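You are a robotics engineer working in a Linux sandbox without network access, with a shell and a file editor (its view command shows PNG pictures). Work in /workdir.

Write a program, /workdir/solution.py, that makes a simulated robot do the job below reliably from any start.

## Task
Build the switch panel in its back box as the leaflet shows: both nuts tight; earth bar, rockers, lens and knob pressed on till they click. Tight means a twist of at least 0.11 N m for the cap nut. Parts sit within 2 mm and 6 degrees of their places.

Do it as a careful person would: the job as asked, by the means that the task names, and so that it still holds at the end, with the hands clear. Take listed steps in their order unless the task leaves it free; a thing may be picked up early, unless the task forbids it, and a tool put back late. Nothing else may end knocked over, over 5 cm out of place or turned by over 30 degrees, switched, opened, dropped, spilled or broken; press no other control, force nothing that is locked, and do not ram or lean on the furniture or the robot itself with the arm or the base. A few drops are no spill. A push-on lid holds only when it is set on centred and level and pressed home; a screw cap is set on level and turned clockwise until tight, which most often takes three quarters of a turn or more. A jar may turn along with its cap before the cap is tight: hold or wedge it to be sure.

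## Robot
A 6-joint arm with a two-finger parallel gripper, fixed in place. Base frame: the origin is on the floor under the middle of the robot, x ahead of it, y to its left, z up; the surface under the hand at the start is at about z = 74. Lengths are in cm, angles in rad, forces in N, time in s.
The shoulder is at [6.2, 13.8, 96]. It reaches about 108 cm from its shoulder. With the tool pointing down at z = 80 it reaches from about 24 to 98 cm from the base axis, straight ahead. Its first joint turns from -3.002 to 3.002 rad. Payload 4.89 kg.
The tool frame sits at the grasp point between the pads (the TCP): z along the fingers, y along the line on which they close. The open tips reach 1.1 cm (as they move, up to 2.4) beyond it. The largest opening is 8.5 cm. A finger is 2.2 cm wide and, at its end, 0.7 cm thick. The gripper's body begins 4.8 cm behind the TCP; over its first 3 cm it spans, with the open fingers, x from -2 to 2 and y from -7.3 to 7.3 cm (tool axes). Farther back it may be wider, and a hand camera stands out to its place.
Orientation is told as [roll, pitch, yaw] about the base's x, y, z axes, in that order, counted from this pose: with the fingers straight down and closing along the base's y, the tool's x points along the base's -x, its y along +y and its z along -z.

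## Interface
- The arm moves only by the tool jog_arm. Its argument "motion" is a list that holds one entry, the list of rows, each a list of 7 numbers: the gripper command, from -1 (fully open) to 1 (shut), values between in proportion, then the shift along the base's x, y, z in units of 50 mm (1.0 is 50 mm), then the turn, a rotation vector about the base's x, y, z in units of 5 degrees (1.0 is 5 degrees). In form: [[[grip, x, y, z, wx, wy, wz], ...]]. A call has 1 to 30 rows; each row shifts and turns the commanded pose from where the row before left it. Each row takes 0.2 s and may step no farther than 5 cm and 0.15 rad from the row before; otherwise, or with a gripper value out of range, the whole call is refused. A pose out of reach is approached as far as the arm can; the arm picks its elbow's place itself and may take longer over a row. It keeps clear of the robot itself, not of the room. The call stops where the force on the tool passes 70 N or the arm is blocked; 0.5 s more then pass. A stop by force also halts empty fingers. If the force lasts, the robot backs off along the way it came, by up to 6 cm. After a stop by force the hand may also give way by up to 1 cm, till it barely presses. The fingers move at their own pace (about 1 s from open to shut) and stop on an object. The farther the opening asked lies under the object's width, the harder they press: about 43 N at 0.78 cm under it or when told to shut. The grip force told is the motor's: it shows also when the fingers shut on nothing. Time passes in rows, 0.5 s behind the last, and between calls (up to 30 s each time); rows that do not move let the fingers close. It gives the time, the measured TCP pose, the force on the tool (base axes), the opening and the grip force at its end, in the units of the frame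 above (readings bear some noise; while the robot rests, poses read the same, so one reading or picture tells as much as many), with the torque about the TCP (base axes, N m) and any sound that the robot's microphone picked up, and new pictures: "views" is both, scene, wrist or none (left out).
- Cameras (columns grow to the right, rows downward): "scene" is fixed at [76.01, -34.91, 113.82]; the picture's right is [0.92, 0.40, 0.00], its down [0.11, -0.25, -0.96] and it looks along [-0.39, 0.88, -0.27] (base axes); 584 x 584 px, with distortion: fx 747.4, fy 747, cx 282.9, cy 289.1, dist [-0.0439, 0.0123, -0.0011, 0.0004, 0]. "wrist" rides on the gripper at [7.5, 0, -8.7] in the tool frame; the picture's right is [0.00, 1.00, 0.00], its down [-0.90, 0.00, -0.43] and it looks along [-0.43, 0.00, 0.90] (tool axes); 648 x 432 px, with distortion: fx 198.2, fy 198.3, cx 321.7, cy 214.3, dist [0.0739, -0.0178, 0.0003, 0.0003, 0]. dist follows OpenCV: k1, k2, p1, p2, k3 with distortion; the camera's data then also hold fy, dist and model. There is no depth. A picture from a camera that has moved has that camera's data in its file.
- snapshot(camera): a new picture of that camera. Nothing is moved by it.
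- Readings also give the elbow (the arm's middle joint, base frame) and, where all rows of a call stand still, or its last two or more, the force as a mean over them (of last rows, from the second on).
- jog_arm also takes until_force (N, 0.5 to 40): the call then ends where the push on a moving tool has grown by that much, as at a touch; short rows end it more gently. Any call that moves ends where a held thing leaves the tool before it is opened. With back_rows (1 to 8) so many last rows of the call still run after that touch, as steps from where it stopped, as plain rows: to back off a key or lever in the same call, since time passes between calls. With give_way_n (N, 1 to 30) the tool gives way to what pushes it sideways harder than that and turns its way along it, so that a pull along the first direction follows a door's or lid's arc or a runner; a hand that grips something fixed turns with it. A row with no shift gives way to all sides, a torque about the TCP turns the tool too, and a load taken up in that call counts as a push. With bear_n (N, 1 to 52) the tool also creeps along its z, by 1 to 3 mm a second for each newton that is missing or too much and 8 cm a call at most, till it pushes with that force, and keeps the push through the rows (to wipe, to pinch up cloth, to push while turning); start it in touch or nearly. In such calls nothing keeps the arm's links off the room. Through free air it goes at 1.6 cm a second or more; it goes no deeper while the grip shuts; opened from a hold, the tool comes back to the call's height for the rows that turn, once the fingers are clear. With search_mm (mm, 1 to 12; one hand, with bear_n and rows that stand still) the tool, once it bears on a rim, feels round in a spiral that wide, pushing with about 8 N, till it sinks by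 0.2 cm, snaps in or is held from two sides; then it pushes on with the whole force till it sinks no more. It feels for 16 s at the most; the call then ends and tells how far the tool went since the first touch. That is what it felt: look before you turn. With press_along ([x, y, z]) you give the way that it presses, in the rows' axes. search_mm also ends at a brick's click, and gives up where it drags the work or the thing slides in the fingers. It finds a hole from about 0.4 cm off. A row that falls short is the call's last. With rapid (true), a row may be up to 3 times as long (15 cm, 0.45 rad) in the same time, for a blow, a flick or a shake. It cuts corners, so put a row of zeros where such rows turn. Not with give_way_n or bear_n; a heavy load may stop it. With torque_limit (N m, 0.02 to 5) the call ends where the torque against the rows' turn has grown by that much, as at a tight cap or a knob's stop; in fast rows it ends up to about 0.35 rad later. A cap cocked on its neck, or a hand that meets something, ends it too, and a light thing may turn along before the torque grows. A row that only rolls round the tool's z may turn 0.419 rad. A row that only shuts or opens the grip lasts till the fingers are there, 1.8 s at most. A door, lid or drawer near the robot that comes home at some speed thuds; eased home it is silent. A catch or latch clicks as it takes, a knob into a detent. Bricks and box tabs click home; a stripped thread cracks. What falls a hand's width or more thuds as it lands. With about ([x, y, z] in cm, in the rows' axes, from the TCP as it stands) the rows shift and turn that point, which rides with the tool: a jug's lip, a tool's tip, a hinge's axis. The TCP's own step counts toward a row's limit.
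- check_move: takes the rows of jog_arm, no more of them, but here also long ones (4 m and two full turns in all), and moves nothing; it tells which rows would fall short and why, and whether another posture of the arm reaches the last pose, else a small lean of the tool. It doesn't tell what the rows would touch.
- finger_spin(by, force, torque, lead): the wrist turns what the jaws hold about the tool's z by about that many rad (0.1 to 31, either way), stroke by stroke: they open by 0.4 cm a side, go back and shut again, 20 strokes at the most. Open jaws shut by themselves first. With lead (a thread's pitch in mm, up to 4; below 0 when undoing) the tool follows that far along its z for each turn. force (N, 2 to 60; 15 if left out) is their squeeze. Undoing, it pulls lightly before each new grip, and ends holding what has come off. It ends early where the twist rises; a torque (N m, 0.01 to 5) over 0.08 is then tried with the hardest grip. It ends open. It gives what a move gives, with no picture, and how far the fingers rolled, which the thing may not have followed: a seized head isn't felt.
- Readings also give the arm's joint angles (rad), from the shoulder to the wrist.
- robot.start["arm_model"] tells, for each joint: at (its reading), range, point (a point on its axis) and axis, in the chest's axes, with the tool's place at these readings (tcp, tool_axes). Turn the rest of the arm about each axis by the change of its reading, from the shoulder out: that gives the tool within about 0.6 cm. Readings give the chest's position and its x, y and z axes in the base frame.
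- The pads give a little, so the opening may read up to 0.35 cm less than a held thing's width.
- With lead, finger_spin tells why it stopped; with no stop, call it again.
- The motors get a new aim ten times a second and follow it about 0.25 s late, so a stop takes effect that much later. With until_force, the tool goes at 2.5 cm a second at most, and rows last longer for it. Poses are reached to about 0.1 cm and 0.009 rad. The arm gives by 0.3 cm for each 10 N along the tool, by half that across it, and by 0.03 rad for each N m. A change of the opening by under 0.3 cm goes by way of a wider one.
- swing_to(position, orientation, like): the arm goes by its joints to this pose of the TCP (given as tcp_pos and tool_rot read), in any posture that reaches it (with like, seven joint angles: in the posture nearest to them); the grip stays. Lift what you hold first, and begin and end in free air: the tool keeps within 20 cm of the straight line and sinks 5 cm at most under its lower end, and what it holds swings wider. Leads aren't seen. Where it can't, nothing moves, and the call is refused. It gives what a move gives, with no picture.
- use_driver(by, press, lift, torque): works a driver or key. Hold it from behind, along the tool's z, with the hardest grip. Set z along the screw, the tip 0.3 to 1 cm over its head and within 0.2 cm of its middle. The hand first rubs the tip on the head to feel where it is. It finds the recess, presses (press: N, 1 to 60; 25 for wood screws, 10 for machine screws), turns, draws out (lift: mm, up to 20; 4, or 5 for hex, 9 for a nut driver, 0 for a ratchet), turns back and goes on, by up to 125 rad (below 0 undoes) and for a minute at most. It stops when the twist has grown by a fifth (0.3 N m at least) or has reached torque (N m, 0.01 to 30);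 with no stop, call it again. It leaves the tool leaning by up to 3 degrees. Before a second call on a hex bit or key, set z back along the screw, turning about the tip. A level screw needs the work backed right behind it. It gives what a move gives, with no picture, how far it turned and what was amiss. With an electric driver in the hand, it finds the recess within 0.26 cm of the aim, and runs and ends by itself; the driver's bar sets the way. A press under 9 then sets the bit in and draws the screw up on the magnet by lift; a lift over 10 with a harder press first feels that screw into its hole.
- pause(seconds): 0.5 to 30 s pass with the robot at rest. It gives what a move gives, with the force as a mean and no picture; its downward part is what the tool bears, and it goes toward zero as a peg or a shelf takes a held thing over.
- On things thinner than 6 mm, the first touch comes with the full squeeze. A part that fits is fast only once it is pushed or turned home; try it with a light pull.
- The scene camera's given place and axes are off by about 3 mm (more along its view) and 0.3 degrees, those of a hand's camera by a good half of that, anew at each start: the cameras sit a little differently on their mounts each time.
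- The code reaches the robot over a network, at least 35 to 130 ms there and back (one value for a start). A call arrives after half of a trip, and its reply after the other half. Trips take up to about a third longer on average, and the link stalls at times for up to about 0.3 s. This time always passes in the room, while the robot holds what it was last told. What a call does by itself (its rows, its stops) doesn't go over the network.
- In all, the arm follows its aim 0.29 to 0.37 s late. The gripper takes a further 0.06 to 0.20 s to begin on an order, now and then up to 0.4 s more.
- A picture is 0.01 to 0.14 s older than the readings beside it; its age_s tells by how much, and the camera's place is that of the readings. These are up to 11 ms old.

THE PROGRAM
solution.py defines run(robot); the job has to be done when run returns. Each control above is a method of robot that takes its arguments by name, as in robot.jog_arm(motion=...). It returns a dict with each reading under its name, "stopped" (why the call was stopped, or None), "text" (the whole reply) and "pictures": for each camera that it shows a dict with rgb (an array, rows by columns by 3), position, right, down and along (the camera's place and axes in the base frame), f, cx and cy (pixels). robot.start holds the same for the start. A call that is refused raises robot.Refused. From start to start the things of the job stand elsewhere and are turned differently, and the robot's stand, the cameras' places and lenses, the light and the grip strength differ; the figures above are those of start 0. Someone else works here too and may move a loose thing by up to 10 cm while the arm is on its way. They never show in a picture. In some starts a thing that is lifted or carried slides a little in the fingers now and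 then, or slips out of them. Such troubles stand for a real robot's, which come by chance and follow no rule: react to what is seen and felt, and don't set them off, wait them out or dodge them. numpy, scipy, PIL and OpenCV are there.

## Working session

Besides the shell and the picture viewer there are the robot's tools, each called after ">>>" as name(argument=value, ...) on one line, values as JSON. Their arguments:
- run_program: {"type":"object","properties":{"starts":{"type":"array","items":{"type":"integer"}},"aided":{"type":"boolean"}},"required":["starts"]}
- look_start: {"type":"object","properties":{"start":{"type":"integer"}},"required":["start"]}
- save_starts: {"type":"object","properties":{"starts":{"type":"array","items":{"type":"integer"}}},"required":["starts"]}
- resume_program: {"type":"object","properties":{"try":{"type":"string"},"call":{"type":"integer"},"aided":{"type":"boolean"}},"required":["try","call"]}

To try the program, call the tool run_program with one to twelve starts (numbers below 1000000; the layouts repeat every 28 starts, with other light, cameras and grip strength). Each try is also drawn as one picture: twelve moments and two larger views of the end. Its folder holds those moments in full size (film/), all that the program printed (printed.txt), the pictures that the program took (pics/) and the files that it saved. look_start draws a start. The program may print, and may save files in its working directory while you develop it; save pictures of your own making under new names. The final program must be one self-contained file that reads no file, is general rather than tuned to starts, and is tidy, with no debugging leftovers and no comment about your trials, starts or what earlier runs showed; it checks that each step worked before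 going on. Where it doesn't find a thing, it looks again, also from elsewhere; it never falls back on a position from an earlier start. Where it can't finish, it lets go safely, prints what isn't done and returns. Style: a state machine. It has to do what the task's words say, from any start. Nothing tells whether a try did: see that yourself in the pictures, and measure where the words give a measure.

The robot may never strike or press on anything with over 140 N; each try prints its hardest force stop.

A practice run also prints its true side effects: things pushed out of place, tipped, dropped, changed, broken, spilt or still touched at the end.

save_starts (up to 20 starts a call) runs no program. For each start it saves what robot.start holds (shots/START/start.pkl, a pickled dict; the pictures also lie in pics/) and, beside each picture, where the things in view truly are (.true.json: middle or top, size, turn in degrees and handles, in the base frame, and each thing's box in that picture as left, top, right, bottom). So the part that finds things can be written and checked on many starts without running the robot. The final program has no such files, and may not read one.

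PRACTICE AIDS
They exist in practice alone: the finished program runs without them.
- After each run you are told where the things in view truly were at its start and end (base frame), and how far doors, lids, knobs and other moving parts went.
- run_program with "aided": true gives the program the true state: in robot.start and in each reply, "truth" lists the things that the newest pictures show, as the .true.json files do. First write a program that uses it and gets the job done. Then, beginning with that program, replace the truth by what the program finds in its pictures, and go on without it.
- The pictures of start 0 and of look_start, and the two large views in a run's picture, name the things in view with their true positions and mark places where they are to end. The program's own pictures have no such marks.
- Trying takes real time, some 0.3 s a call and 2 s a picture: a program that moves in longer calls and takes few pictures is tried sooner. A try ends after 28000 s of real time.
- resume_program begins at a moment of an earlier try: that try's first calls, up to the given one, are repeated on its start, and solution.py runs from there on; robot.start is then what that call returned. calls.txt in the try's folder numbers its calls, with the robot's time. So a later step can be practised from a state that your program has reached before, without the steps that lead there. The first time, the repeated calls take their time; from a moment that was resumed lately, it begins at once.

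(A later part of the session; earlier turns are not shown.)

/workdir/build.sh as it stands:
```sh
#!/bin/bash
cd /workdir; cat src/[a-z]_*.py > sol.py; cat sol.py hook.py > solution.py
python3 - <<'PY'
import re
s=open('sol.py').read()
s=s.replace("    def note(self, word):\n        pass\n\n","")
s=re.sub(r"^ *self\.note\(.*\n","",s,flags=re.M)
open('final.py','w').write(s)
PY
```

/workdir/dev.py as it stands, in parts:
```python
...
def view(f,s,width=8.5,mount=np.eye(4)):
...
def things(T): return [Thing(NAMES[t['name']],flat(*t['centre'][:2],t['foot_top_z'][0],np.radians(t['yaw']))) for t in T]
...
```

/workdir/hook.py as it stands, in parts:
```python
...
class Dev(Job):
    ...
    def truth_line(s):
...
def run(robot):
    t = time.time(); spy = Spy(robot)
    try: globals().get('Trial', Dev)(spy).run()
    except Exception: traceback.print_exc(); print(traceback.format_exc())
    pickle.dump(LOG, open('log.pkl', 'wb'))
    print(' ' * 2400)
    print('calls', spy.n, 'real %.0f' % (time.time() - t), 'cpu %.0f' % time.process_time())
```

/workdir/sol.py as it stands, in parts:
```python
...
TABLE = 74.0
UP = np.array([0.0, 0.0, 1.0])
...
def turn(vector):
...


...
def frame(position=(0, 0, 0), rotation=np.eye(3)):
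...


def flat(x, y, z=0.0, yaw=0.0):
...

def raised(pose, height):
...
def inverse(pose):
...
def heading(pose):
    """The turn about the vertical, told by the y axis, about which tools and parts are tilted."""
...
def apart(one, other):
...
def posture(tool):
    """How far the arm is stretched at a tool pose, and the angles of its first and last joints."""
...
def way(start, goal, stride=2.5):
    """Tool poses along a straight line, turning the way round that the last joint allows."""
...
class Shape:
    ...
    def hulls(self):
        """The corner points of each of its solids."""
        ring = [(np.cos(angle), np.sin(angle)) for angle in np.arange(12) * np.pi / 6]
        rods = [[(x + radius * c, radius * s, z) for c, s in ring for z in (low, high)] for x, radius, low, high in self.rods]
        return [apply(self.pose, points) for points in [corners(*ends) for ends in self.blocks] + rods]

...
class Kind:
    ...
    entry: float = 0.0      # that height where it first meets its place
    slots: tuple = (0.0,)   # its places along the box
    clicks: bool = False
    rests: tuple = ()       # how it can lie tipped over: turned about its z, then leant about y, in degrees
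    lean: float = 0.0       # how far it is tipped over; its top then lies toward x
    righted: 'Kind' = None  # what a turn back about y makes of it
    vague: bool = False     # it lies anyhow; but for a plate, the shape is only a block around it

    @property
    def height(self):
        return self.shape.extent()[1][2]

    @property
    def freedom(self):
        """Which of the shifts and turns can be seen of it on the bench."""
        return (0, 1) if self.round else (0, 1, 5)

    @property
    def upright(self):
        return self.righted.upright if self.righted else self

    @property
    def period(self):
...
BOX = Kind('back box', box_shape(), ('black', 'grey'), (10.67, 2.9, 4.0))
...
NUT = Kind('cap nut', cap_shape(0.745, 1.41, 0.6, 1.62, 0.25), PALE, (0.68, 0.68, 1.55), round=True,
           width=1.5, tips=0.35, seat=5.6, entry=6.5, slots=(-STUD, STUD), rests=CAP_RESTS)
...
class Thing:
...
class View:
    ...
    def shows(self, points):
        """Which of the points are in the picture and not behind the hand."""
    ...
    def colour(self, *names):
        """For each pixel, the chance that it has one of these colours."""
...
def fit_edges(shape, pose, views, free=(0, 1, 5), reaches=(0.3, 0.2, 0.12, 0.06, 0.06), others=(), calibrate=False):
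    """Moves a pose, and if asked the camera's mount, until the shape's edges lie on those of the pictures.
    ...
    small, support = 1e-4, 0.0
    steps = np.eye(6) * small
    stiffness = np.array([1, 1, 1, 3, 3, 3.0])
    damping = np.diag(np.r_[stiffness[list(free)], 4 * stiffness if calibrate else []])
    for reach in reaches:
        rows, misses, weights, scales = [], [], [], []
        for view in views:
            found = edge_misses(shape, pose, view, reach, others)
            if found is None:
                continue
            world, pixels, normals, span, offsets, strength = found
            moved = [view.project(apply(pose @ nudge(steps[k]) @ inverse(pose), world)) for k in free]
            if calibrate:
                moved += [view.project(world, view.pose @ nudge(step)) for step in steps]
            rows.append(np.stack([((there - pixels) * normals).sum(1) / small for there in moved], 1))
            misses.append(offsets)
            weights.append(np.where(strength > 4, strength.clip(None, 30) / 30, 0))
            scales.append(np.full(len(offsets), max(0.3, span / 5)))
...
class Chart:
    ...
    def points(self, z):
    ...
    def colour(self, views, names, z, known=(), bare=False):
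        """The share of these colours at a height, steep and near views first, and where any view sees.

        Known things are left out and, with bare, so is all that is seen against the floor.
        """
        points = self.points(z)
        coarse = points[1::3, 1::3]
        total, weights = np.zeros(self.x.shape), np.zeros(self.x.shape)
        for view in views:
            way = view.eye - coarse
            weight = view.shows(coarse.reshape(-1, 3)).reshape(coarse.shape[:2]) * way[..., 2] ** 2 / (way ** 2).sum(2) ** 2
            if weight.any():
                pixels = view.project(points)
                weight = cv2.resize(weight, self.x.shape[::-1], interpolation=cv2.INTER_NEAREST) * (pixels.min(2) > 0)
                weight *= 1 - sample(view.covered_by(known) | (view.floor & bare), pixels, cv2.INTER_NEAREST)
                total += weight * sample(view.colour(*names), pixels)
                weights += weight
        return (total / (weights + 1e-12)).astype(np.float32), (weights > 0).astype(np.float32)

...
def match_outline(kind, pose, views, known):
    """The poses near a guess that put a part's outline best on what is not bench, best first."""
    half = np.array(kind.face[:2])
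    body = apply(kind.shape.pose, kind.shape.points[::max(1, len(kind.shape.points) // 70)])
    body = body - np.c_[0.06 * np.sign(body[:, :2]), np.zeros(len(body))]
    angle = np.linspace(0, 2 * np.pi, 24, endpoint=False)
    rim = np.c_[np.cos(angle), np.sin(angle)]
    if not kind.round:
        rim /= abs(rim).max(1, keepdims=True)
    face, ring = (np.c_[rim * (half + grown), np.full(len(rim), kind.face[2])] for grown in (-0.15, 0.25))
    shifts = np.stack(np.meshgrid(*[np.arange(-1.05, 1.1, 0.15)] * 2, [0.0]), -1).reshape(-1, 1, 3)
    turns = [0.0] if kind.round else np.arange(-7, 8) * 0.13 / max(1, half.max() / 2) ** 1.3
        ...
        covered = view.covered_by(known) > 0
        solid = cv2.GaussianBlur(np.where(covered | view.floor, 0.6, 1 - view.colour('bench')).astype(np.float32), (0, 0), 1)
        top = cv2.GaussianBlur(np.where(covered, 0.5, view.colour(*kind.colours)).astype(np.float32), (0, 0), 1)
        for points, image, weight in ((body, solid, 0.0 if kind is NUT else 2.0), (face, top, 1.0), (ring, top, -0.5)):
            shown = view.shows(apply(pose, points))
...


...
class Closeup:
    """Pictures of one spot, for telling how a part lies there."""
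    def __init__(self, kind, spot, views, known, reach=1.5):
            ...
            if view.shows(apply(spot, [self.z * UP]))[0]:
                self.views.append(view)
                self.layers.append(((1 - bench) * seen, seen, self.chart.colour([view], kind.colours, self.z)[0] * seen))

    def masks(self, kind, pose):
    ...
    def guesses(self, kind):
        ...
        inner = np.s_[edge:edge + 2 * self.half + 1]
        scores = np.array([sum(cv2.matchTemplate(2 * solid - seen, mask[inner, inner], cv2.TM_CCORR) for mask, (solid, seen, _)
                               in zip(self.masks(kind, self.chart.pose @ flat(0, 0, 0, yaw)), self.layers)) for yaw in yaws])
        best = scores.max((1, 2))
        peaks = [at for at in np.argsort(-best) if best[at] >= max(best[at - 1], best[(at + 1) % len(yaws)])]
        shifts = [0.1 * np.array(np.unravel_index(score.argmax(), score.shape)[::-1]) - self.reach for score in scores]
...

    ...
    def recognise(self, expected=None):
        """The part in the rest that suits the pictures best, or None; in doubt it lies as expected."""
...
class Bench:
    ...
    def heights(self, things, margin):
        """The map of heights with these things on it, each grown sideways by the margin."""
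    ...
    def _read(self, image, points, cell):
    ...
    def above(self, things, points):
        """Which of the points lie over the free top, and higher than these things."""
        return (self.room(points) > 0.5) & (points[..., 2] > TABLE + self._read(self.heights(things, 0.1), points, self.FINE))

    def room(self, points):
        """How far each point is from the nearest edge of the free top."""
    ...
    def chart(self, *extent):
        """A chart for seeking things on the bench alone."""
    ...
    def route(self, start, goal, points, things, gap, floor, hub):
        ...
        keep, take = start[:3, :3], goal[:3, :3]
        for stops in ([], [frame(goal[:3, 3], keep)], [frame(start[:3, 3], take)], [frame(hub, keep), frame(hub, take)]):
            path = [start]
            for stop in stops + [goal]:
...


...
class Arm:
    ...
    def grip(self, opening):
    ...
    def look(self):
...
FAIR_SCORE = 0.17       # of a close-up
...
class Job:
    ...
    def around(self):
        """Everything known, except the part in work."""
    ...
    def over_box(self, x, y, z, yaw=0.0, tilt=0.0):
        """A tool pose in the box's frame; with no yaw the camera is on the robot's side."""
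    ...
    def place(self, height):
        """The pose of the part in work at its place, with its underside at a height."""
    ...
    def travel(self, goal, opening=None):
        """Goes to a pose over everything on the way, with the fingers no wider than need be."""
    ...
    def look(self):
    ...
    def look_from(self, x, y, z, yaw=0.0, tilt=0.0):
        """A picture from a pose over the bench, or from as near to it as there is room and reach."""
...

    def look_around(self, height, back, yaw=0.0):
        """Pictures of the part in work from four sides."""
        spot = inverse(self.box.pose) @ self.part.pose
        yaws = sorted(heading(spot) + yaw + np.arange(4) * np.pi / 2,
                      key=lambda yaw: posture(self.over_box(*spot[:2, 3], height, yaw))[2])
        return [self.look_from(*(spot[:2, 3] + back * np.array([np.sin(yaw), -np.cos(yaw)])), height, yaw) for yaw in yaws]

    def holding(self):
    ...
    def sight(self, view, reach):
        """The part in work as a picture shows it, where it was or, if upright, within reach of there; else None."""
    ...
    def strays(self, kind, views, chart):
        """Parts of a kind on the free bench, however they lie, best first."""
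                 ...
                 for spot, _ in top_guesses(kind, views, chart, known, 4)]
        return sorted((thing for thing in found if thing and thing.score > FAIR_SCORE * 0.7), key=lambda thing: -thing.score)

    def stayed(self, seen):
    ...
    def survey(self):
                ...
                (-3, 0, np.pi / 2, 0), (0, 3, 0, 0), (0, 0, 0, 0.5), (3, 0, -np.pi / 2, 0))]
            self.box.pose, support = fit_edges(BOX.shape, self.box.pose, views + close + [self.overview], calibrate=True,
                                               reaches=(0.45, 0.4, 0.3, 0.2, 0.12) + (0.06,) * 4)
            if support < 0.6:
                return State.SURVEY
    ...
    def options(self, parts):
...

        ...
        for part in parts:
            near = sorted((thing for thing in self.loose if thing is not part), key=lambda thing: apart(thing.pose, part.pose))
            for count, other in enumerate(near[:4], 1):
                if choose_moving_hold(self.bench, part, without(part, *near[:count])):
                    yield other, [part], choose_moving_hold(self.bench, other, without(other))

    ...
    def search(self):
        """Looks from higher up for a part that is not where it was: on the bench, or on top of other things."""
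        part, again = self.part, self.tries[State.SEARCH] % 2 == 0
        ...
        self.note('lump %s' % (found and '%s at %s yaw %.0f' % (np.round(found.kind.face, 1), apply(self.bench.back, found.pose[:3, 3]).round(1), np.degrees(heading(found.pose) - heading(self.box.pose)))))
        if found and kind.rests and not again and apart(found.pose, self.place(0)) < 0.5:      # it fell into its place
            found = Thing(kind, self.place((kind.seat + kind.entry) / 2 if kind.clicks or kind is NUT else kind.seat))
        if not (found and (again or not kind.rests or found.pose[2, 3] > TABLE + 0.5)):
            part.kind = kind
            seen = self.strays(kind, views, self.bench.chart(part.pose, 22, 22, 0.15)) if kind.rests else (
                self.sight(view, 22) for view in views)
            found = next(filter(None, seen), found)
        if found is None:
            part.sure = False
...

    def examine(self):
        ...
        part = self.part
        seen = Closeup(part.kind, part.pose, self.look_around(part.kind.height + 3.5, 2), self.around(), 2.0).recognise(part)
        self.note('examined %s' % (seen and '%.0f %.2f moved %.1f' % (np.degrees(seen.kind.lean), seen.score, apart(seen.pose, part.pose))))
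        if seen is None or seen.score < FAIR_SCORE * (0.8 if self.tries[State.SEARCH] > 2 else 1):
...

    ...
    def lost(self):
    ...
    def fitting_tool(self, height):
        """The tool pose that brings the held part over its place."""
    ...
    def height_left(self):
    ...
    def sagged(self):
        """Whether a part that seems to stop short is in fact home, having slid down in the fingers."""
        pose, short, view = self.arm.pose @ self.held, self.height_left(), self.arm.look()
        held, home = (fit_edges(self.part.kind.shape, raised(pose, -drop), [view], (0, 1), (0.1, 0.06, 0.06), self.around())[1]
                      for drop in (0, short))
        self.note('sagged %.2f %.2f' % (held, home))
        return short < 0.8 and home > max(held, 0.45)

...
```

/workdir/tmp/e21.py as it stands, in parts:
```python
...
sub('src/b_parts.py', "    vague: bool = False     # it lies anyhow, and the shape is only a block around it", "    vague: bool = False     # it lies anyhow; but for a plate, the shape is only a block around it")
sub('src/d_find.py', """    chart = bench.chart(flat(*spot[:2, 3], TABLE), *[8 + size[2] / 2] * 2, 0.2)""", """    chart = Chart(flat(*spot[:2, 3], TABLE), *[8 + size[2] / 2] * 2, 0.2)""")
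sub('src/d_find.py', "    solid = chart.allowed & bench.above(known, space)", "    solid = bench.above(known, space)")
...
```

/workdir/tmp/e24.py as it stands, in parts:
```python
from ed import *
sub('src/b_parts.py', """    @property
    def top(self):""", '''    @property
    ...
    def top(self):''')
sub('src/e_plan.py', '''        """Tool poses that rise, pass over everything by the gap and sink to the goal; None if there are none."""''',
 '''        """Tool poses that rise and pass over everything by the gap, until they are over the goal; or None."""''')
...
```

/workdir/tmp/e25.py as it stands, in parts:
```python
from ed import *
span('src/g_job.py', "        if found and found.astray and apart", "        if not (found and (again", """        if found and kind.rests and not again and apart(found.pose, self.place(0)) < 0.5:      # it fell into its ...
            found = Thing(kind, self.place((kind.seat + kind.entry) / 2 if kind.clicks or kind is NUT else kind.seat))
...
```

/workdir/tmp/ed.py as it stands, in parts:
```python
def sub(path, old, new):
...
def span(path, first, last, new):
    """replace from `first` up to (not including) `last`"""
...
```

```bash
cd /workdir; cat > tmp/e26.py <<'EOF'
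from ed import *
sub('src/b_parts.py', "        rods = [[(x + radius * c, radius * s, z) for c, s in ring for z in (low, high)] for x, radius, low, high in self.rods]\n",
"        rods = [[(x + radius * c, radius * s, z) for c, s in ring for z in ends] for x, radius, *ends in self.rods]\n")
sub('src/d_find.py', "            weight = view.shows(coarse.reshape(-1, 3)).reshape(coarse.shape[:2]) * way[..., 2] ** 2 / (way ** 2).sum(2) ** 2\n",
"            shown = view.shows(coarse.reshape(-1, 3)).reshape(coarse.shape[:2])\n            weight = shown * way[..., 2] ** 2 / (way ** 2).sum(2) ** 2\n")
span('src/d_find.py', "        solid = cv2.GaussianBlur(np.where(covered | view.floor", "        for points, image, weight in", """        solid = np.where(covered | view.floor, 0.6, 1 - view.colour('bench'))
        top = np.where(covered, 0.5, view.colour(*kind.colours))
        solid, top = (cv2.GaussianBlur(image.astype(np.float32), (0, 0), 1) for image in (solid, top))
""")
sub('src/d_find.py', "                self.views.append(view)\n                self.layers.append(((1 - bench) * seen, seen, self.chart.colour([view], kind.colours, self.z)[0] * seen))\n",
"                colour = self.chart.colour([view], kind.colours, self.z)[0]\n                self.views.append(view)\n                self.layers.append(((1 - bench) * seen, seen, colour * seen))\n")
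span('src/d_find.py', "        scores = np.array([sum(cv2.matchTemplate", "        best = scores.max((1, 2))", """        scores = np.array([sum(cv2.matchTemplate(2 * solid - seen, mask[inner, inner], cv2.TM_CCORR)
                               for mask, (solid, seen, _) in zip(self.masks(kind, pose), self.layers))
                           for pose in (self.chart.pose @ flat(0, 0, 0, yaw) for yaw in yaws)])
""")
sub('src/e_plan.py', "        return (self.room(points) > 0.5) & (points[..., 2] > TABLE + self._read(self.heights(things, 0.1), points, self.FINE))\n",
"        heights = self._read(self.heights(things, 0.1), points, self.FINE)\n        return (self.room(points) > 0.5) & (points[..., 2] > TABLE + heights)\n")
sub('src/e_plan.py', "        for stops in ([], [frame(goal[:3, 3], keep)], [frame(start[:3, 3], take)], [frame(hub, keep), frame(hub, take)]):\n",
"        detours = [frame(goal[:3, 3], keep)], [frame(start[:3, 3], take)], [frame(hub, keep), frame(hub, take)]\n        for stops in ([], *detours):\n")
sub('src/g_job.py', "        return [self.look_from(*(spot[:2, 3] + back * np.array([np.sin(yaw), -np.cos(yaw)])), height, yaw) for yaw in yaws]\n",
"        return [self.look_from(x + back * np.sin(yaw), y - back * np.cos(yaw), height, yaw) for yaw in yaws]\n")
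sub('src/g_job.py', """        spot = inverse(self.box.pose) @ self.part.pose
        yaws = sorted(heading(spot) + yaw + np.arange(4) * np.pi / 2,
                      key=lambda yaw: posture(self.over_box(*spot[:2, 3], height, yaw))[2])
""", """        spot = inverse(self.box.pose) @ self.part.pose
        x, y = spot[:2, 3]
        yaws = sorted(heading(spot) + offset + np.arange(4) * np.pi / 2,
                      key=lambda yaw: posture(self.over_box(x, y, height, yaw))[2])
""")
sub('src/g_job.py', "    def look_around(self, height, back, yaw=0.0):", "    def look_around(self, height, back, offset=0.0):")
sub('src/g_job.py', "        return sorted((thing for thing in found if thing and thing.score > FAIR_SCORE * 0.7), key=lambda thing: -thing.score)\n",
"        found = [thing for thing in found if thing and thing.score > FAIR_SCORE * 0.7]\n        return sorted(found, key=lambda thing: -thing.score)\n")
span('src/g_job.py', "            self.box.pose, support = fit_edges(BOX.shape, self.box.pose, views + close", "            if support < 0.6", """            self.box.pose, support = fit_edges(BOX.shape, self.box.pose, views + close + [self.overview],
                                               reaches=(0.45, 0.4, 0.3, 0.2, 0.12) + (0.06,) * 4, calibrate=True)
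""")
sub('src/g_job.py', "            near = sorted((thing for thing in self.loose if thing is not part), key=lambda thing: apart(thing.pose, part.pose))\n",
"            near = sorted((thing for thing in self.loose if thing is not part),\n                          key=lambda thing: apart(thing.pose, part.pose))\n")
sub('src/g_job.py', "        seen = Closeup(part.kind, part.pose, self.look_around(part.kind.height + 3.5, 2), self.around(), 2.0).recognise(part)\n",
"        views = self.look_around(part.kind.height + 3.5, 2)\n        seen = Closeup(part.kind, part.pose, views, self.around(), 2.0).recognise(part)\n")
span('src/g_job.py', "        pose, short, view = self.arm.pose @ self.held", "        self.note('sagged", """        shape, pose, short = self.part.kind.shape, self.arm.pose @ self.held, self.height_left()
        views = [self.arm.look()]
        held, home = (fit_edges(shape, raised(pose, -drop), views, (0, 1), (0.1, 0.06, 0.06), self.around())[1]
                      for drop in (0, short))
""")
span('src/g_job.py', "        if found and kind.rests and not again", "        if found is None:\n            part.sure = False", """        if found and kind.rests and not again and apart(found.pose, self.place(0)) < 0.5:
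            found = Thing(kind, self.place(kind.unpressed))
        if not (found and (again or not kind.rests or found.pose[2, 3] > TABLE + 0.5)):
            part.kind = kind
            seen = self.strays(kind, views, self.bench.chart(part.pose, 22, 22, 0.15)) if kind.rests else (
                self.sight(view, 22) for view in views)
            found = next(filter(None, seen), found)
""")
sub('src/g_job.py', '''        """Looks from higher up for a part that is not where it was: on the bench, or on top of other things."""''',
'''        """Looks from higher up for a part that is not where it was: in its place, on other things or on the bench.

        Every second time it looks from other sides, and takes the part as a lump even where it seems to rest plainly.
        """''')
sub('src/b_parts.py', """    @property
    def freedom(self):""", '''    @property
    def unpressed(self):
        """About how high its underside stays when it drops into its place."""
        return (self.seat + self.entry) / 2 if self.clicks or self is NUT else self.seat

    @property
    def freedom(self):''')
EOF
cd tmp && python3 e26.py && cd .. && ./build.sh && awk 'length>120{print FNR": "$0}' final.py; python3 - <<'EOF'
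import ast,re
s=open('/workdir/final.py').read(); t=ast.parse(s)
names=[n.name for n in ast.walk(t) if isinstance(n,(ast.FunctionDef,ast.ClassDef))]+[x.id for n in t.body if isinstance(n,ast.Assign) for x in n.targets if isinstance(x,ast.Name)]+[a.asname or a.name for n in t.body if isinstance(n,(ast.Import,ast.ImportFrom)) for a in n.names]
print([n for n in names if len(re.findall(r'\b%s\b'%n,s))<2])
EOF
cat > tmp/dropper4.py <<'EOF'

class Trial(Dev):
    todo = None
    def carry(s):
        if s.todo is None:
            s.rng = np.random.default_rng(int(s.overview.image.sum())); w = np.array([.5, .4, .5, .5, .5, .5, .5, .7, .6, .8, .8, .6, .6, .6, 1, 1])
            s.todo = list(s.rng.choice(16, 3, replace=False, p=w / w.sum()))
        step = 16 - len(s.steps)
        if step in s.todo:
            s.todo.remove(step); arm = s.arm; kind = s.part.kind
            goal = s.fitting_tool(max(kind.entry, 4.2) + 1.0); back = arm.aim[:3, 3] - goal[:3, 3]; back[2] = 0
            d = max(0, s.rng.uniform(-4, 3)); off = back / np.linalg.norm(back) * d
            yaw = s.rng.uniform(-.1, .1) * d; low = 7.5 if step < 2 else 7.1 + (step > 5) * 1.0
            goal = frame(goal[:3, 3] + off + UP * max(s.rng.uniform(0, .8), min(d, 1) * (low - max(kind.entry, 4.2) - 1.0)), turn(UP * yaw) @ goal[:3, :3])
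            if s.travel(goal) and s.holding():
                print('DROP', kind.name, 'd %.1f' % d); arm.grip(s.hold.width + 1.5)
            return s.lost()
        return super().carry()
    def note(s, word):
        if word.startswith('lump'): print('   ' + word + s.truth_line()); return
        super().note(word)
EOF
sed -i "s/^    print(' ' \* 2400)/    print(' ' * 2400)/" hook.py; cat sol.py hook.py tmp/dropper4.py > solution.py; python3 -c "import solution"; python3 tmp/rec3.py 2>&1 | tail -3
```

```text
['locate', 'survey', 'choose', 'approach', 'examine', 'grasp', 'park', 'carry', 'insert', 'tighten', 'release', 'withdraw', 'give_up']
('switch', (90, 104)) score 0.46-0.46 ratio [2.22] err 0.05 far [] 0.71 t 3.5
('switch', (90, 70)) score 0.54-0.54 ratio [2.04] err 0.08 far [([], [0.51], [np.float64(2.8)])] 0.51 t 1.6
('switch', None) score 0.50-0.61 ratio [2.19 2.22 2.68] err 0.08 far [] 0.89 t 2.8
```

>>> run_program(starts=[122,123,124,125,126,127,128,129,130,131,132,133], aided=true)

```text
start 122: the program ran to its end; ended at 691 s after 254 calls; force stops 0; side effects: sp switch0 on the floor; picture: runs/023_start122/film.png
truly, at the start (base frame, cm): module grid middle [18.7, 61.4, 74.4], turned 135.0 degrees; lamp module middle [10.9, 96.3, 76.1], turned -78.0 degrees; switch module middle [3.0, 71.0, 75.7], turned -145.0 degrees; switch module middle [11.9, 87.2, 75.7], turned 106.0 degrees; switch module middle [12.2, 76.9, 75.7], turned -152.0 degrees; dimmer module middle [27.1, 86.9, 76.2], turned 87.0 degrees; outlet module middle [-1.1, 83.3, 75.7], turned 49.0 degrees; cover plate middle [36.7, 75.4, 74.4], turned -45.0 degrees; earth bar middle [42.5, 36.7, 74.7], turned 163.0 degrees; cap nut middle [24.6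, 64.4, 74.8], turned -3.0 degrees; cap nut middle [54.9, 53.7, 74.8], turned 51.0 degrees; rocker middle [32.5, 48.7, 74.7], turned -21.0 degrees; rocker middle [50.1, 57.2, 74.7], turned -29.0 degrees; rocker middle [50.4, 50.1, 74.7], turned -77.0 degrees; lamp lens middle [19.4, 51.5, 74.6], turned -28.0 degrees; dimmer knob middle [36.1, 52.2, 74.7], turned -154.0 degrees
truly, at the end (base frame, cm): module grid middle [28.6, 68.2, 78.4], turned 135.0 degrees; lamp module middle [10.9, 96.3, 76.1], turned -78.0 degrees; switch module middle [25.8, 71.0, 78.4], turned 135.0 degrees; switch module middle [27.6, 69.2, 78.4], turned -45.0 degrees; dimmer module middle [27.1, 86.9, 76.2], turned 87.0 degrees; outlet module middle [-1.1, 83.3, 75.7], turned 49.0 degrees; cover plate middle [36.7, 75.4, 74.4], turned -45.0 degrees; cap nut middle [24.6, 64.4, 74.8], turned -3.0 degrees; cap nut middle [54.9, 53.7, 74.8], turned 51.0 degrees; rocker middle [32.5, 48.7, 74.7], turned -21.0 degrees; rocker middle [50.1, 57.2, 74.7], turned -29.0 degrees; rocker middle [50.4, 50.1, 74.7], turned -77.0 degrees; lamp lens middle [19.4, 51.5, 74.6], turned -28.0 degrees; dimmer knob middle [36.1, 52.2, 74.7], turned -154.0 degrees; back box middle [28.6, 68.3, 77.4], turned -45.0 degrees; leaflet middle [51.2, 83.2, 87.3], turned -45.0 degrees
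er, lamp, cover, cap nut, cap nut, rocker, rocker, rocker, knob, lens.
                                                                                                                                                                                                                                                                                                                                                                                                                                                                                                                                                                                                                                                                                                                                                                                                                                                                                                                                                                                                                                                                                                                                                                                                                                                                                                                                                                                                                                                                                                                                                                                                                                                                                                                                                                                                                                                                                                                                                                                                                                                                                                                                                                                                                                                                                                                                                                                                                         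                                                                       
calls 254 real 1748 cpu 478

start 123: the program ran to its end; ended at 1265 s after 534 calls; force stops 0; side effects: none; picture: runs/023_start123/film.png
truly, at the start (base frame, cm): module grid middle [30.6, 55.6, 74.4], turned 131.0 degrees; lamp module middle [17.7, 71.1, 76.1], turned 175.0 degrees; switch module middle [3.4, 81.4, 75.7], turned -8.0 degrees; switch module middle [26.4, 95.6, 75.7], turned -11.0 degrees; switch module middle [18.2, 79.9, 75.7], turned -2.0 degrees; dimmer module middle [20.3, 89.1, 76.2], turned 75.0 degrees; outlet module middle [12.0, 77.5, 75.7], turned 35.0 degrees; cover plate middle [39.9, 77.4, 74.4], turned -40.0 degrees; earth bar middle [68.6, 51.6, 74.7], turned 157.0 degrees; cap nut middle [44.3, 53.1, 74.8], turned -163.0 degrees; cap nut middle [61.1, 52.9, 74.8], turned 107.0 degrees; rocker middle [58.9, 41.5, 74.7], turned 150.0 degrees; rocker middle [49.6, 46.3, 74.7], turned 165.0 degrees; rocker middle [53.2, 34.8, 74.7], turned -152.0 degrees; lamp lens middle [63.3, 49.8, 74.6], turned 124.0 degrees; dimmer knob middle [51.4, 62.7, 74.7], turned 148.0 degrees
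truly, at the end (base frame, cm): module grid middle [20.0, 68.1, 78.0], turned 93.0 degrees; lamp module middle [19.6, 74.5, 78.4], turned -86.0 degrees; switch module middle [19.7, 71.9, 78.0], turned -87.0 degrees; switch module middle [20.0, 66.8, 78.0], turned 93.0 degrees; switch module middle [19.9, 69.4, 78.0], turned 94.0 degrees; dimmer module middle [20.2, 64.2, 78.5], turned 93.0 degrees; outlet module middle [20.3, 61.6, 78.0], turned 93.0 degrees; cover plate middle [19.9, 68.1, 78.8], turned -87.0 degrees; cap nut middle [19.4, 77.7, 80.5], turned -154.0 degrees; cap nut middle [29.0, 75.0, 75.2], turned 71.0 degrees; rocker middle [58.9, 41.5, 74.7], turned 150.0 degrees; rocker middle [49.6, 46.3, 74.7], turned 165.0 degrees; rocker middle [53.2, 34.8, 74.7], turned -152.0 degrees; lamp lens middle [63.3, 49.8, 74.6], turned 124.0 degrees; dimmer knob middle [51.4, 62.7, 74.7], turned 148.0 degrees; leaflet middle [53.8, 86.3, 87.3], turned -45.0 degrees
DONE
Not fitted: cap nut, cap nut, rocker, rocker, rocker, knob, lens.
                                                                                                                                                                                                                                                                                                                                                                                                                                                                                                                                                                                                                                                                                                                                                                                                                                                                                                                                                                                                                                                                                                                                                                                                                                                                                                                                                                                             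                                                                                                                                                                                                                                                                                                                                                                                                                                                                                                                                                                                                                                                                                                                                                                                                                                                                                                                                                                                                                                                                                                   
calls 534 real 2065 cpu 236

start 124: the program ran to its end; ended at 1091 s after 437 calls; force stops 0; side effects: none; picture: runs/023_start124/film.png
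truly, at the start (base frame, cm): module grid middle [39.8, 48.1, 74.4], turned 138.0 degrees; lamp module middle [54.8, 49.4, 76.1], turned -44.0 degrees; switch module middle [27.2, 80.0, 75.7], turned 149.0 degrees; switch module middle [24.2, 91.0, 75.7], turned 53.0 degrees; switch module middle [24.3, 63.5, 75.7], turned 104.0 degrees; dimmer module middle [38.6, 80.7, 76.2], turned 73.0 degrees; outlet module middle [17.6, 76.3, 75.7], turned -81.0 degrees; cover plate middle [50.4, 68.2, 74.4], turned -50.0 degrees; earth bar middle [64.8, 36.7, 74.7], turned -16.0 degrees; cap nut middle [29.5, 71.2, 74.8], turned -120.0 degrees; cap nut middle [59.5, 57.3, 74.8], turned -113.0 degrees; rocker middle [45.8, 31.6, 74.7], turned 180.0 degrees; rocker middle [60.3, 41.9, 74.7], turned 154.0 degrees; rocker middle [69.9, 43.1, 74.7], turned 42.0 degrees; lamp lens middle [67.4, 51.6, 74.6], turned -87.0 degrees; dimmer knob middle [50.9, 37.2, 74.7], turned 120.0 degrees
truly, at the end (base frame, cm): module grid middle [39.8, 48.1, 74.4], turned 138.0 degrees; lamp module middle [54.8, 49.4, 76.1], turned -44.0 degrees; switch module middle [27.3, 79.9, 75.7], turned 150.0 degrees; switch module middle [24.2, 91.0, 75.7], turned 53.0 degrees; switch module middle [24.3, 63.5, 75.7], turned 104.0 degrees; dimmer module middle [38.6, 80.7, 76.2], turned 73.0 degrees; outlet module middle [17.6, 76.3, 75.7], turned -81.0 degrees; cover plate middle [50.4, 68.2, 74.4], turned -50.0 degrees; earth bar middle [15.3, 83.2, 75.1], turned 0.0 degrees; cap nut middle [29.5, 71.2, 74.8], turned -120.0 degrees; cap nut middle [59.5, 57.3, 74.8], turned -113.0 degrees; rocker middle [45.8, 31.6, 74.7], turned 180.0 degrees; rocker middle [60.3, 41.9, 74.7], turned 154.0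 degrees; rocker middle [69.9, 43.1, 74.7], turned 42.0 degrees; lamp lens middle [67.4, 51.6, 74.6], turned -87.0 degrees; dimmer knob middle [50.9, 37.2, 74.7], turned 120.0 degrees
er, lamp, cover, cap nut, cap nut, rocker, rocker, rocker, knob, lens.
                                                                                                                                                                                                                                                                                                                                                                                                                                                                                                                                                                                                                                                                                                                                                                                                                                                                                                                                                                                                                                                                                                                                                                                                                                                                                                                                                                                                                                                                                                                                                                                                                                                                                                                                                                                                                                                                                                                                                                                                                                                                                                                                                                                                                                 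                                                                                                                                                                                                                                                               
calls 437 real 1550 cpu 174

start 125: the program ran to its end; ended at 803 s after 310 calls; force stops 0; side effects: none; picture: runs/023_start125/film.png
truly, at the start (base frame, cm): module grid middle [28.7, 60.3, 74.4], turned -56.0 degrees; lamp module middle [21.7, 81.7, 76.1], turned -64.0 degrees; switch module middle [24.5, 93.6, 75.7], turned -137.0 degrees; switch module middle [18.7, 75.5, 75.7], turned -91.0 degrees; switch module middle [15.6, 85.0, 75.7], turned -153.0 degrees; dimmer module middle [28.8, 86.2, 76.2], turned 53.0 degrees; outlet module middle [12.6, 67.3, 75.7], turned 119.0 degrees; cover plate middle [46.8, 72.3, 74.4], turned -46.0 degrees; earth bar middle [57.2, 53.5, 74.7], turned 156.0 degrees; cap nut middle [51.2, 39.0, 74.8], turned 49.0 degrees; cap nut middle [46.7, 64.6, 74.8], turned 132.0 degrees; rocker middle [27.8, 79.9, 74.7], turned 176.0 degrees; rocker middle [39.4, 49.6, 74.7], turned -167.0 degrees; rocker middle [66.0, 40.6, 74.7], turned -86.0 degrees; lamp lens middle [33.6, 83.4, 74.6], turned 15.0 degrees; dimmer knob middle [73.2, 60.3, 74.7], turned 85.0 degrees
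truly, at the end (base frame, cm): module grid middle [39.3, 64.7, 78.4], turned -45.0 degrees; lamp module middle [34.7, 69.3, 78.8], turned -45.0 degrees; switch module middle [40.1, 63.8, 78.4], turned -45.0 degrees; switch module middle [38.3, 65.6, 78.4], turned -45.0 degrees; switch module middle [36.5, 67.5, 78.4], turned -45.0 degrees; dimmer module middle [42.0, 61.9, 78.9], turned 135.0 degrees; outlet module middle [43.8, 60.1, 78.4], turned 135.0 degrees; cover plate middle [39.3, 64.7, 79.2], turned -45.0 degrees; cap nut middle [51.2, 39.0, 74.8], turned 49.0 degrees; cap nut middle [46.7, 64.6, 74.8], turned 132.0 degrees; rocker middle [27.8, 79.9, 74.7], turned 176.0 degrees; rocker middle [39.4, 49.6, 74.7], turned -167.0 degrees; rocker middle [66.0, 40.6, 74.7], turned -86.0 degrees; lamp lens middle [33.6, 83.4, 74.6], turned 15.0 degrees; dimmer knob middle [73.2, 60.3, 74.7], turned 85.0 degrees; back box middle [39.3, 64.7, 77.4], turned -45.0 degrees
truly, parts that move: door lever turns from 0 (shut) to 40 (open) degrees: -0 at the start, -0 to -0 on the way, -0 at the end
t fitted: cover, cap nut, cap nut, rocker, rocker, rocker, knob, lens.
                                                                                                                                                                                                                                                                                                                                                                                                                                                                                                                                                                                                                                                                                                                                                                                                                                                                                                                                                                                                                                                                                                                                                                                                                                                         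                                                                                                                                                                                                                                                                                                                                                                                                                                                                                                                                                                                                                                                                                                                                                                                                                                                                                                                                                                                                                                                                                                                                                                                                                                       
calls 310 real 1758 cpu 379

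start 126: the program ran to its end; ended at 1668 s after 633 calls; force stops 0; side effects: none; picture: runs/023_start126/film.png
truly, at the start (base frame, cm): module grid middle [42.6, 51.6, 74.4], turned -41.0 degrees; lamp module middle [34.4, 48.5, 76.1], turned -128.0 degrees; switch module middle [27.7, 70.0, 75.7], turned 64.0 degrees; switch module middle [25.5, 88.1, 75.7], turned 37.0 degrees; switch module middle [21.4, 75.3, 75.7], turned -32.0 degrees; dimmer module middle [38.4, 84.2, 76.2], turned 137.0 degrees; outlet module middle [23.8, 82.0, 75.7], turned -172.0 degrees; cover plate middle [51.4, 71.7, 74.4], turned 141.0 degrees; earth bar middle [66.6, 56.3, 74.7], turned 2.0 degrees; cap nut middle [27.0, 61.3, 74.8], turned 1.0 degrees; cap nut middle [67.1, 40.2, 74.8], turned 79.0 degrees; rocker middle [61.8, 50.7, 74.7], turned -80.0 degrees; rocker middle [73.3, 51.8, 74.7], turned -55.0 degrees; rocker middle [43.4, 40.2, 74.7], turned -179.0 degrees; lamp lens middle [51.3, 36.5, 74.6], turned -4.0 degrees; dimmer knob middle [61.2, 38.1, 74.7], turned -76.0 degrees
truly, at the end (base frame, cm): module grid middle [46.4, 64.7, 78.4], turned 135.0 degrees; lamp module middle [41.8, 69.3, 78.8], turned -45.0 degrees; switch module middle [43.6, 67.4, 78.4], turned -45.0 degrees; switch module middle [47.3, 63.8, 78.4], turned 135.0 degrees; switch module middle [45.4, 65.6, 78.4], turned -45.0 degrees; dimmer module middle [49.1, 61.9, 78.9], turned 135.0 degrees; outlet module middle [50.9, 60.1, 78.4], turned 135.0 degrees; cover plate middle [46.4, 64.7, 79.2], turned 135.0 degrees; cap nut middle [39.5, 71.4, 80.4], turned 60.0 degrees; cap nut middle [53.1, 57.9, 80.4], turned -12.0 degrees; rocker middle [47.3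, 63.8, 80.4], turned -45.0 degrees; rocker middle [43.6, 67.4, 80.4], turned 135.0 degrees; rocker middle [45.4, 65.6, 80.4], turned -45.0 degrees; lamp lens middle [41.8, 69.3, 80.8], turned 158.0 degrees; dimmer knob middle [49.1, 61.9, 80.9], turned -152.0 degrees; back box middle [46.3, 64.7, 77.4], turned -45.0 degrees
 [630] choose -> WITHDRAW
  [633] withdraw -> DONE
The panel is built.
                                                                                                                                                                                                                                                                                                                                                                                                                                                                                                                                                                                                                                                                                                                                                                                                                                                                                                                                                                                                                                                                                                                                                                                                                                                                                                                                                                                                                                                                                                                                                                                                                                                                                                                                                                                                                                                                                                                                                                                                                                                                                  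                                                                                                                                                                                                                                                                                                                                                                                                              
calls 633 real 2443 cpu 216

start 127: the program ran to its end; ended at 1761 s after 524 calls; force stops 0; side effects: none; picture: runs/023_start127/film.png
truly, at the start (base frame, cm): module grid middle [28.7, 46.1, 74.4], turned -48.0 degrees; lamp module middle [29.3, 74.7, 76.1], turned -56.0 degrees; switch module middle [23.6, 77.9, 75.7], turned -136.0 degrees; switch module middle [19.3, 69.8, 75.7], turned 3.0 degrees; switch module middle [35.3, 89.8, 75.7], turned 133.0 degrees; dimmer module middle [6.3, 71.5, 76.2], turned -126.0 degrees; outlet module middle [12.2, 74.6, 75.7], turned 70.0 degrees; cover plate middle [44.6, 66.5, 74.4], turned -43.0 degrees; earth bar middle [32.0, 55.1, 74.7], turned 137.0 degrees; cap nut middle [41.0, 42.9, 74.8], turned 125.0 degrees; cap nut middle [42.6, 37.8, 74.8], turned -109.0 degrees; rocker middle [50.6, 37.9, 74.7], turned 150.0 degrees; rocker middle [58.0, 43.2, 74.7], turned -86.0 degrees; rocker middle [62.2, 32.8, 74.7], turned 158.0 degrees; lamp lens middle [42.5, 31.9, 74.6], turned -17.0 degrees; dimmer knob middle [46.1, 27.8, 74.7], turned 141.0 degrees
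truly, at the end (base frame, cm): module grid middle [39.3, 57.6, 78.4], turned -45.0 degrees; lamp module middle [34.7, 62.2, 78.8], turned -45.0 degrees; switch module middle [36.5, 60.4, 78.4], turned -45.0 degrees; switch module middle [38.4, 58.6, 78.4], turned 135.0 degrees; switch module middle [40.3, 56.7, 78.4], turned 135.0 degrees; dimmer module middle [42.0, 54.9, 78.9], turned 135.0 degrees; outlet module middle [43.8, 53.0, 78.4], turned -45.0 degrees; cover plate middle [39.2, 57.7, 79.2], turned -45.0 degrees; cap nut middle [32.5, 64.4, 80.4], turned -156.0 degrees; cap nut middle [46.0, 50.8, 80.4], turned 156.0 degrees; rocker middle [36.5, 60.4, 80.4], turned -45.0 degrees; rocker middle [40.3, 56.7, 80.4], turned -45.0 degrees; rocker middle [38.4, 58.6, 80.4], turned -45.0 degrees; lamp lens middle [34.7, 62.2, 80.8], turned 88.0 degrees; dimmer knob middle [42.0, 54.9, 80.9], turned 81.0 degrees; back box middle [39.3, 57.6, 77.4], turned -45.0 degrees
 [521] choose -> WITHDRAW
  [524] withdraw -> DONE
The panel is built.
                                                                                                                                                                                                                                                                                                                                                                                                                                                                                                                                                                                                                                                                                                                                                                                                                                                                                                                                                                                                                                                                                                                                                                                                                                                                                                                                                                                         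                                                                                                                                                                                                                                                                                                                                                                                                                                                                                                                                                                                                                                                                                                                                                                                                                                                                                                                                                                                                                                                                                                       
calls 524 real 2432 cpu 161

start 128: the program ran to its end; ended at 1045 s after 491 calls; force stops 0; side effects: none; picture: runs/023_start128/film.png
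truly, at the start (base frame, cm): module grid middle [30.1, 49.4, 74.4], turned -50.0 degrees; lamp module middle [15.8, 71.0, 76.1], turned 17.0 degrees; switch module middle [7.9, 82.9, 75.7], turned 44.0 degrees; switch module middle [8.9, 75.9, 75.7], turned 156.0 degrees; switch module middle [-1.5, 73.7, 75.7], turned -107.0 degrees; dimmer module middle [9.9, 66.1, 76.2], turned -107.0 degrees; outlet module middle [3.0, 69.4, 75.7], turned 149.0 degrees; cover plate middle [40.2, 69.8, 74.4], turned 135.0 degrees; earth bar middle [62.3, 47.6, 74.7], turned 45.0 degrees; cap nut middle [49.1, 57.9, 74.8], turned -139.0 degrees; cap nut middle [42.0, 47.1, 74.8], turned 118.0 degrees; rocker middle [42.7, 34.9, 74.7], turned 122.0 degrees; rocker middle [49.8, 40.4, 74.7], turned 73.0 degrees; rocker middle [25.2, 43.8, 74.7], turned -162.0 degrees; lamp lens middle [18.4, 61.6, 74.6], turned -157.0 degrees; dimmer knob middle [45.5, 44.0, 74.7], turned 59.0 degrees
truly, at the end (base frame, cm): module grid middle [32.1, 64.7, 78.4], turned -45.0 degrees; lamp module middle [27.5, 69.3, 78.8], turned 135.0 degrees; switch module middle [29.3, 67.5, 78.4], turned 135.0 degrees; switch module middle [33.0, 63.8, 78.4], turned 135.0 degrees; switch module middle [31.2, 65.7, 78.4], turned -45.0 degrees; dimmer module middle [34.9, 62.0, 78.9], turned -45.0 degrees; outlet module middle [36.7, 60.1, 78.4], turned 135.0 degrees; cover plate middle [32.2, 64.7, 79.2], turned -45.0 degrees; cap nut middle [49.1, 57.9, 74.8], turned -139.0 degrees; cap nut middle [24.8, 70.7, 80.4], turned -123.0 degrees; rocker middle [42.7, 34.9, 74.7], turned 122.0 degrees; rocker middle [49.8, 40.4, 74.7], turned 73.0 degrees; rocker middle [25.2, 43.8, 74.7], turned -162.0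 degrees; lamp lens middle [18.4, 61.6, 74.6], turned -157.0 degrees; dimmer knob middle [45.5, 44.0, 74.7], turned 59.0 degrees; leaflet middle [50.0, 81.7, 87.3], turned -48.0 degrees
DONE
Not fitted: cap nut, cap nut, rocker, rocker, rocker, knob, lens.
                                                                                                                                                                                                                                                                                                                                                                                                                                                                                                                                                                                                                                                                                                                                                                                                                                                                                                                                                                                                                                                                                                                                                                                                                                                                                                                                                                                                                                                                                                                                                                                                                                                                                                                                                                                                                                                                                                                                                                                                                                                                                                                                                                                                                               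                                                                                                                                                                                                                                                                 
calls 491 real 1643 cpu 174

start 129: the program ran to its end; ended at 2161 s after 839 calls; force stops 0; side effects: none; picture: runs/023_start129/film.png
truly, at the start (base frame, cm): module grid middle [25.7, 52.5, 74.4], turned -51.0 degrees; lamp module middle [1.4, 72.2, 76.1], turned -32.0 degrees; switch module middle [11.5, 72.1, 75.7], turned -96.0 degrees; switch module middle [11.4, 62.8, 75.7], turned 20.0 degrees; switch module middle [17.1, 78.3, 75.7], turned 95.0 degrees; dimmer module middle [-3.1, 77.1, 76.2], turned 6.0 degrees; outlet module middle [18.9, 96.6, 75.7], turned 33.0 degrees; cover plate middle [38.3, 70.8, 74.4], turned 136.0 degrees; earth bar middle [49.8, 34.2, 74.7], turned -117.0 degrees; cap nut middle [48.8, 50.2, 74.8], turned -144.0 degrees; cap nut middle [17.3, 50.7, 74.8], turned -83.0 degrees; rocker middle [52.5, 48.0, 74.7], turned 133.0 degrees; rocker middle [40.3, 37.8, 74.7], turned -151.0 degrees; rocker middle [43.2, 28.4, 74.7], turned -12.0 degrees; lamp lens middle [32.6, 55.8, 74.6], turned -125.0 degrees; dimmer knob middle [45.0, 52.8, 74.7], turned -71.0 degrees
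truly, at the end (base frame, cm): module grid middle [32.2, 64.7, 78.4], turned -45.0 degrees; lamp module middle [27.6, 69.3, 78.8], turned -45.0 degrees; switch module middle [29.4, 67.5, 78.4], turned -45.0 degrees; switch module middle [31.2, 65.7, 78.4], turned 135.0 degrees; switch module middle [33.1, 63.8, 78.4], turned 135.0 degrees; dimmer module middle [34.9, 62.0, 78.9], turned 135.0 degrees; outlet module middle [36.8, 60.2, 78.4], turned 135.0 degrees; cover plate middle [32.1, 64.7, 79.2], turned -45.0 degrees; cap nut middle [25.4, 71.5, 80.4], turned 5.0 degrees; cap nut middle [39.0, 57.9, 80.4], turned -27.0 degrees; rocker middle [29.4, 67.5, 80.4], turned -45.0 degrees; rocker middle [33.1, 63.8, 80.4], turned -45.0 degrees; rocker middle [31.2, 65.7, 80.4], turned 135.0 degrees; lamp lens middle [32.6, 55.8, 74.6], turned -125.0 degrees; dimmer knob middle [34.9, 62.0, 81.0], turned 18.0 degrees; cam carton middle [71.1, 29.4, 75.0], turned -39.0 degrees
[838] search -> SURVEY
  [839] give_up -> DONE
Not fitted: knob, lens.
                                                                                                                                                                                                                                                                                                                                                                                                                                                                                                                                                                                                                                                                                                                                                                                                                                                                                                                                                                                                                                                                                                                                                                                                                                                                                                                                                                                        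                                                                                                                                                                                                                                                                                                                                                                                                                                                                                                                                                                                                                                                                                                                                                                                                                                                                                                                                                                                                                                                                                                        
calls 839 real 2869 cpu 288

start 130: the program ran to its end; ended at 1877 s after 714 calls; force stops 0; side effects: none; picture: runs/023_start130/film.png
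truly, at the start (base frame, cm): module grid middle [23.2, 59.5, 74.4], turned -44.0 degrees; lamp module middle [23.2, 83.1, 76.1], turned -63.0 degrees; switch module middle [10.7, 70.1, 75.7], turned 98.0 degrees; switch module middle [2.0, 74.2, 75.7], turned -45.0 degrees; switch module middle [15.8, 85.7, 75.7], turned -74.0 degrees; dimmer module middle [17.4, 74.6, 76.2], turned 44.0 degrees; outlet module middle [4.9, 90.6, 75.7], turned 87.0 degrees; cover plate middle [36.5, 74.0, 74.4], turned -47.0 degrees; earth bar middle [42.2, 38.6, 74.7], turned 179.0 degrees; cap nut middle [30.8, 42.9, 74.8], turned -32.0 degrees; cap nut middle [48.2, 48.7, 74.8], turned -104.0 degrees; rocker middle [55.0, 57.2, 74.7], turned 121.0 degrees; rocker middle [57.5, 41.1, 74.7], turned -24.0 degrees; rocker middle [50.6, 42.1, 74.7], turned 10.0 degrees; lamp lens middle [43.8, 27.4, 74.6], turned -129.0 degrees; dimmer knob middle [52.2, 61.9, 74.7], turned 139.0 degrees
truly, at the end (base frame, cm): module grid middle [32.2, 64.6, 78.4], turned -45.0 degrees; lamp module middle [27.6, 69.2, 78.8], turned -45.0 degrees; switch module middle [31.3, 65.6, 78.4], turned 135.0 degrees; switch module middle [33.2, 63.7, 78.4], turned -45.0 degrees; switch module middle [29.5, 67.4, 78.4], turned -45.0 degrees; dimmer module middle [35.0, 61.9, 78.9], turned 135.0 degrees; outlet module middle [36.8, 60.1, 78.4], turned -45.0 degrees; cover plate middle [32.2, 64.7, 79.2], turned 135.0 degrees; cap nut middle [25.5, 71.5, 80.4], turned 43.0 degrees; cap nut middle [39.0, 57.9, 80.4], turned -20.0 degrees; rocker middle [29.5, 67.4, 80.4], turned 135.0 degrees; rocker middle [33.2, 63.7, 80.4], turned 135.0 degrees; rocker middle [31.3, 65.6, 80.4], turned 135.0 degrees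; lamp lens middle [27.6, 69.2, 80.8], turned -8.0 degrees; dimmer knob middle [35.0, 61.9, 80.9], turned -132.0 degrees; back box middle [32.2, 64.7, 77.4], turned -45.0 degrees
 [711] choose -> WITHDRAW
  [714] withdraw -> DONE
The panel is built.
                                                                                                                                                                                                                                                                                                                                                                                                                                                                                                                                                                                                                                                                                                                                                                                                                                                                                                                                                                                                                                                                                                                                                                                                                                                                                                                                                                                                                                                                                                                                                                                                                                                                                                                                                                                                                                                                                                                                                                                                                                                                                                                                                                                                                                      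                                                                                                                                                                                                                                                          
calls 714 real 2522 cpu 191

start 131: the program ran to its end; ended at 1626 s after 611 calls; force stops 0; side effects: none; picture: runs/023_start131/film.png
truly, at the start (base frame, cm): module grid middle [42.5, 53.7, 74.4], turned -51.0 degrees; lamp module middle [40.0, 97.0, 76.1], turned -125.0 degrees; switch module middle [25.4, 60.8, 75.7], turned -65.0 degrees; switch module middle [16.2, 80.4, 75.7], turned 139.0 degrees; switch module middle [39.6, 86.6, 75.7], turned -158.0 degrees; dimmer module middle [24.8, 74.6, 76.2], turned 175.0 degrees; outlet module middle [19.5, 89.6, 75.7], turned -163.0 degrees; cover plate middle [53.0, 71.2, 74.4], turned -49.0 degrees; earth bar middle [61.4, 52.5, 74.7], turned -97.0 degrees; cap nut middle [38.5, 45.2, 74.8], turned 169.0 degrees; cap nut middle [47.7, 36.5, 74.8], turned -59.0 degrees; rocker middle [78.5, 52.2, 74.7], turned -142.0 degrees; rocker middle [53.3, 43.7, 74.7], turned 40.0 degrees; rocker middle [66.7, 60.1, 74.7], turned -140.0 degrees; lamp lens middle [55.6, 38.6, 74.6], turned 4.0 degrees; dimmer knob middle [28.8, 56.5, 74.7], turned 72.0 degrees
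truly, at the end (base frame, cm): module grid middle [46.4, 64.7, 78.4], turned -45.0 degrees; lamp module middle [41.8, 69.3, 78.8], turned -45.0 degrees; switch module middle [43.6, 67.4, 78.4], turned -45.0 degrees; switch module middle [45.4, 65.7, 78.4], turned 135.0 degrees; switch module middle [47.3, 63.8, 78.4], turned -45.0 degrees; dimmer module middle [49.1, 62.0, 78.9], turned 135.0 degrees; outlet module middle [51.0, 60.2, 78.4], turned 135.0 degrees; cover plate middle [46.4, 64.7, 79.2], turned 135.0 degrees; cap nut middle [53.2, 57.9, 80.4], turned 94.0 degrees; cap nut middle [39.6, 71.5, 80.4], turned 33.0 degrees; rocker middle [43.6, 67.4, 80.4], turned -45.0 degrees; rocker middle [45.4, 65.7, 80.4], turned 135.0 degrees; rocker middle [47.3, 63.8, 80.4], turned -45.0 degrees; lamp lens middle [41.8, 69.3, 80.8], turned 109.0 degrees; dimmer knob middle [49.1, 62.0, 80.9], turned 147.0 degrees; back box middle [46.4, 64.7, 77.4], turned -45.0 degrees
 [608] choose -> WITHDRAW
  [611] withdraw -> DONE
The panel is built.
                                                                                                                                                                                                                                                                                                                                                                                                                                                                                                                                                                                                                                                                                                                                                                                                                                                                                                                                                                                                                                                                                                                                                                                                                                                                                                                                                                                          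                                                                                                                                                                                                                                                                                                                                                                                                                                                                                                                                                                                                                                                                                                                                                                                                                                                                                                                                                                                                                                                                                                      
calls 611 real 2339 cpu 187

start 132: the program ran to its end; ended at 975 s after 400 calls; force stops 0; side effects: none; picture: runs/023_start132/film.png
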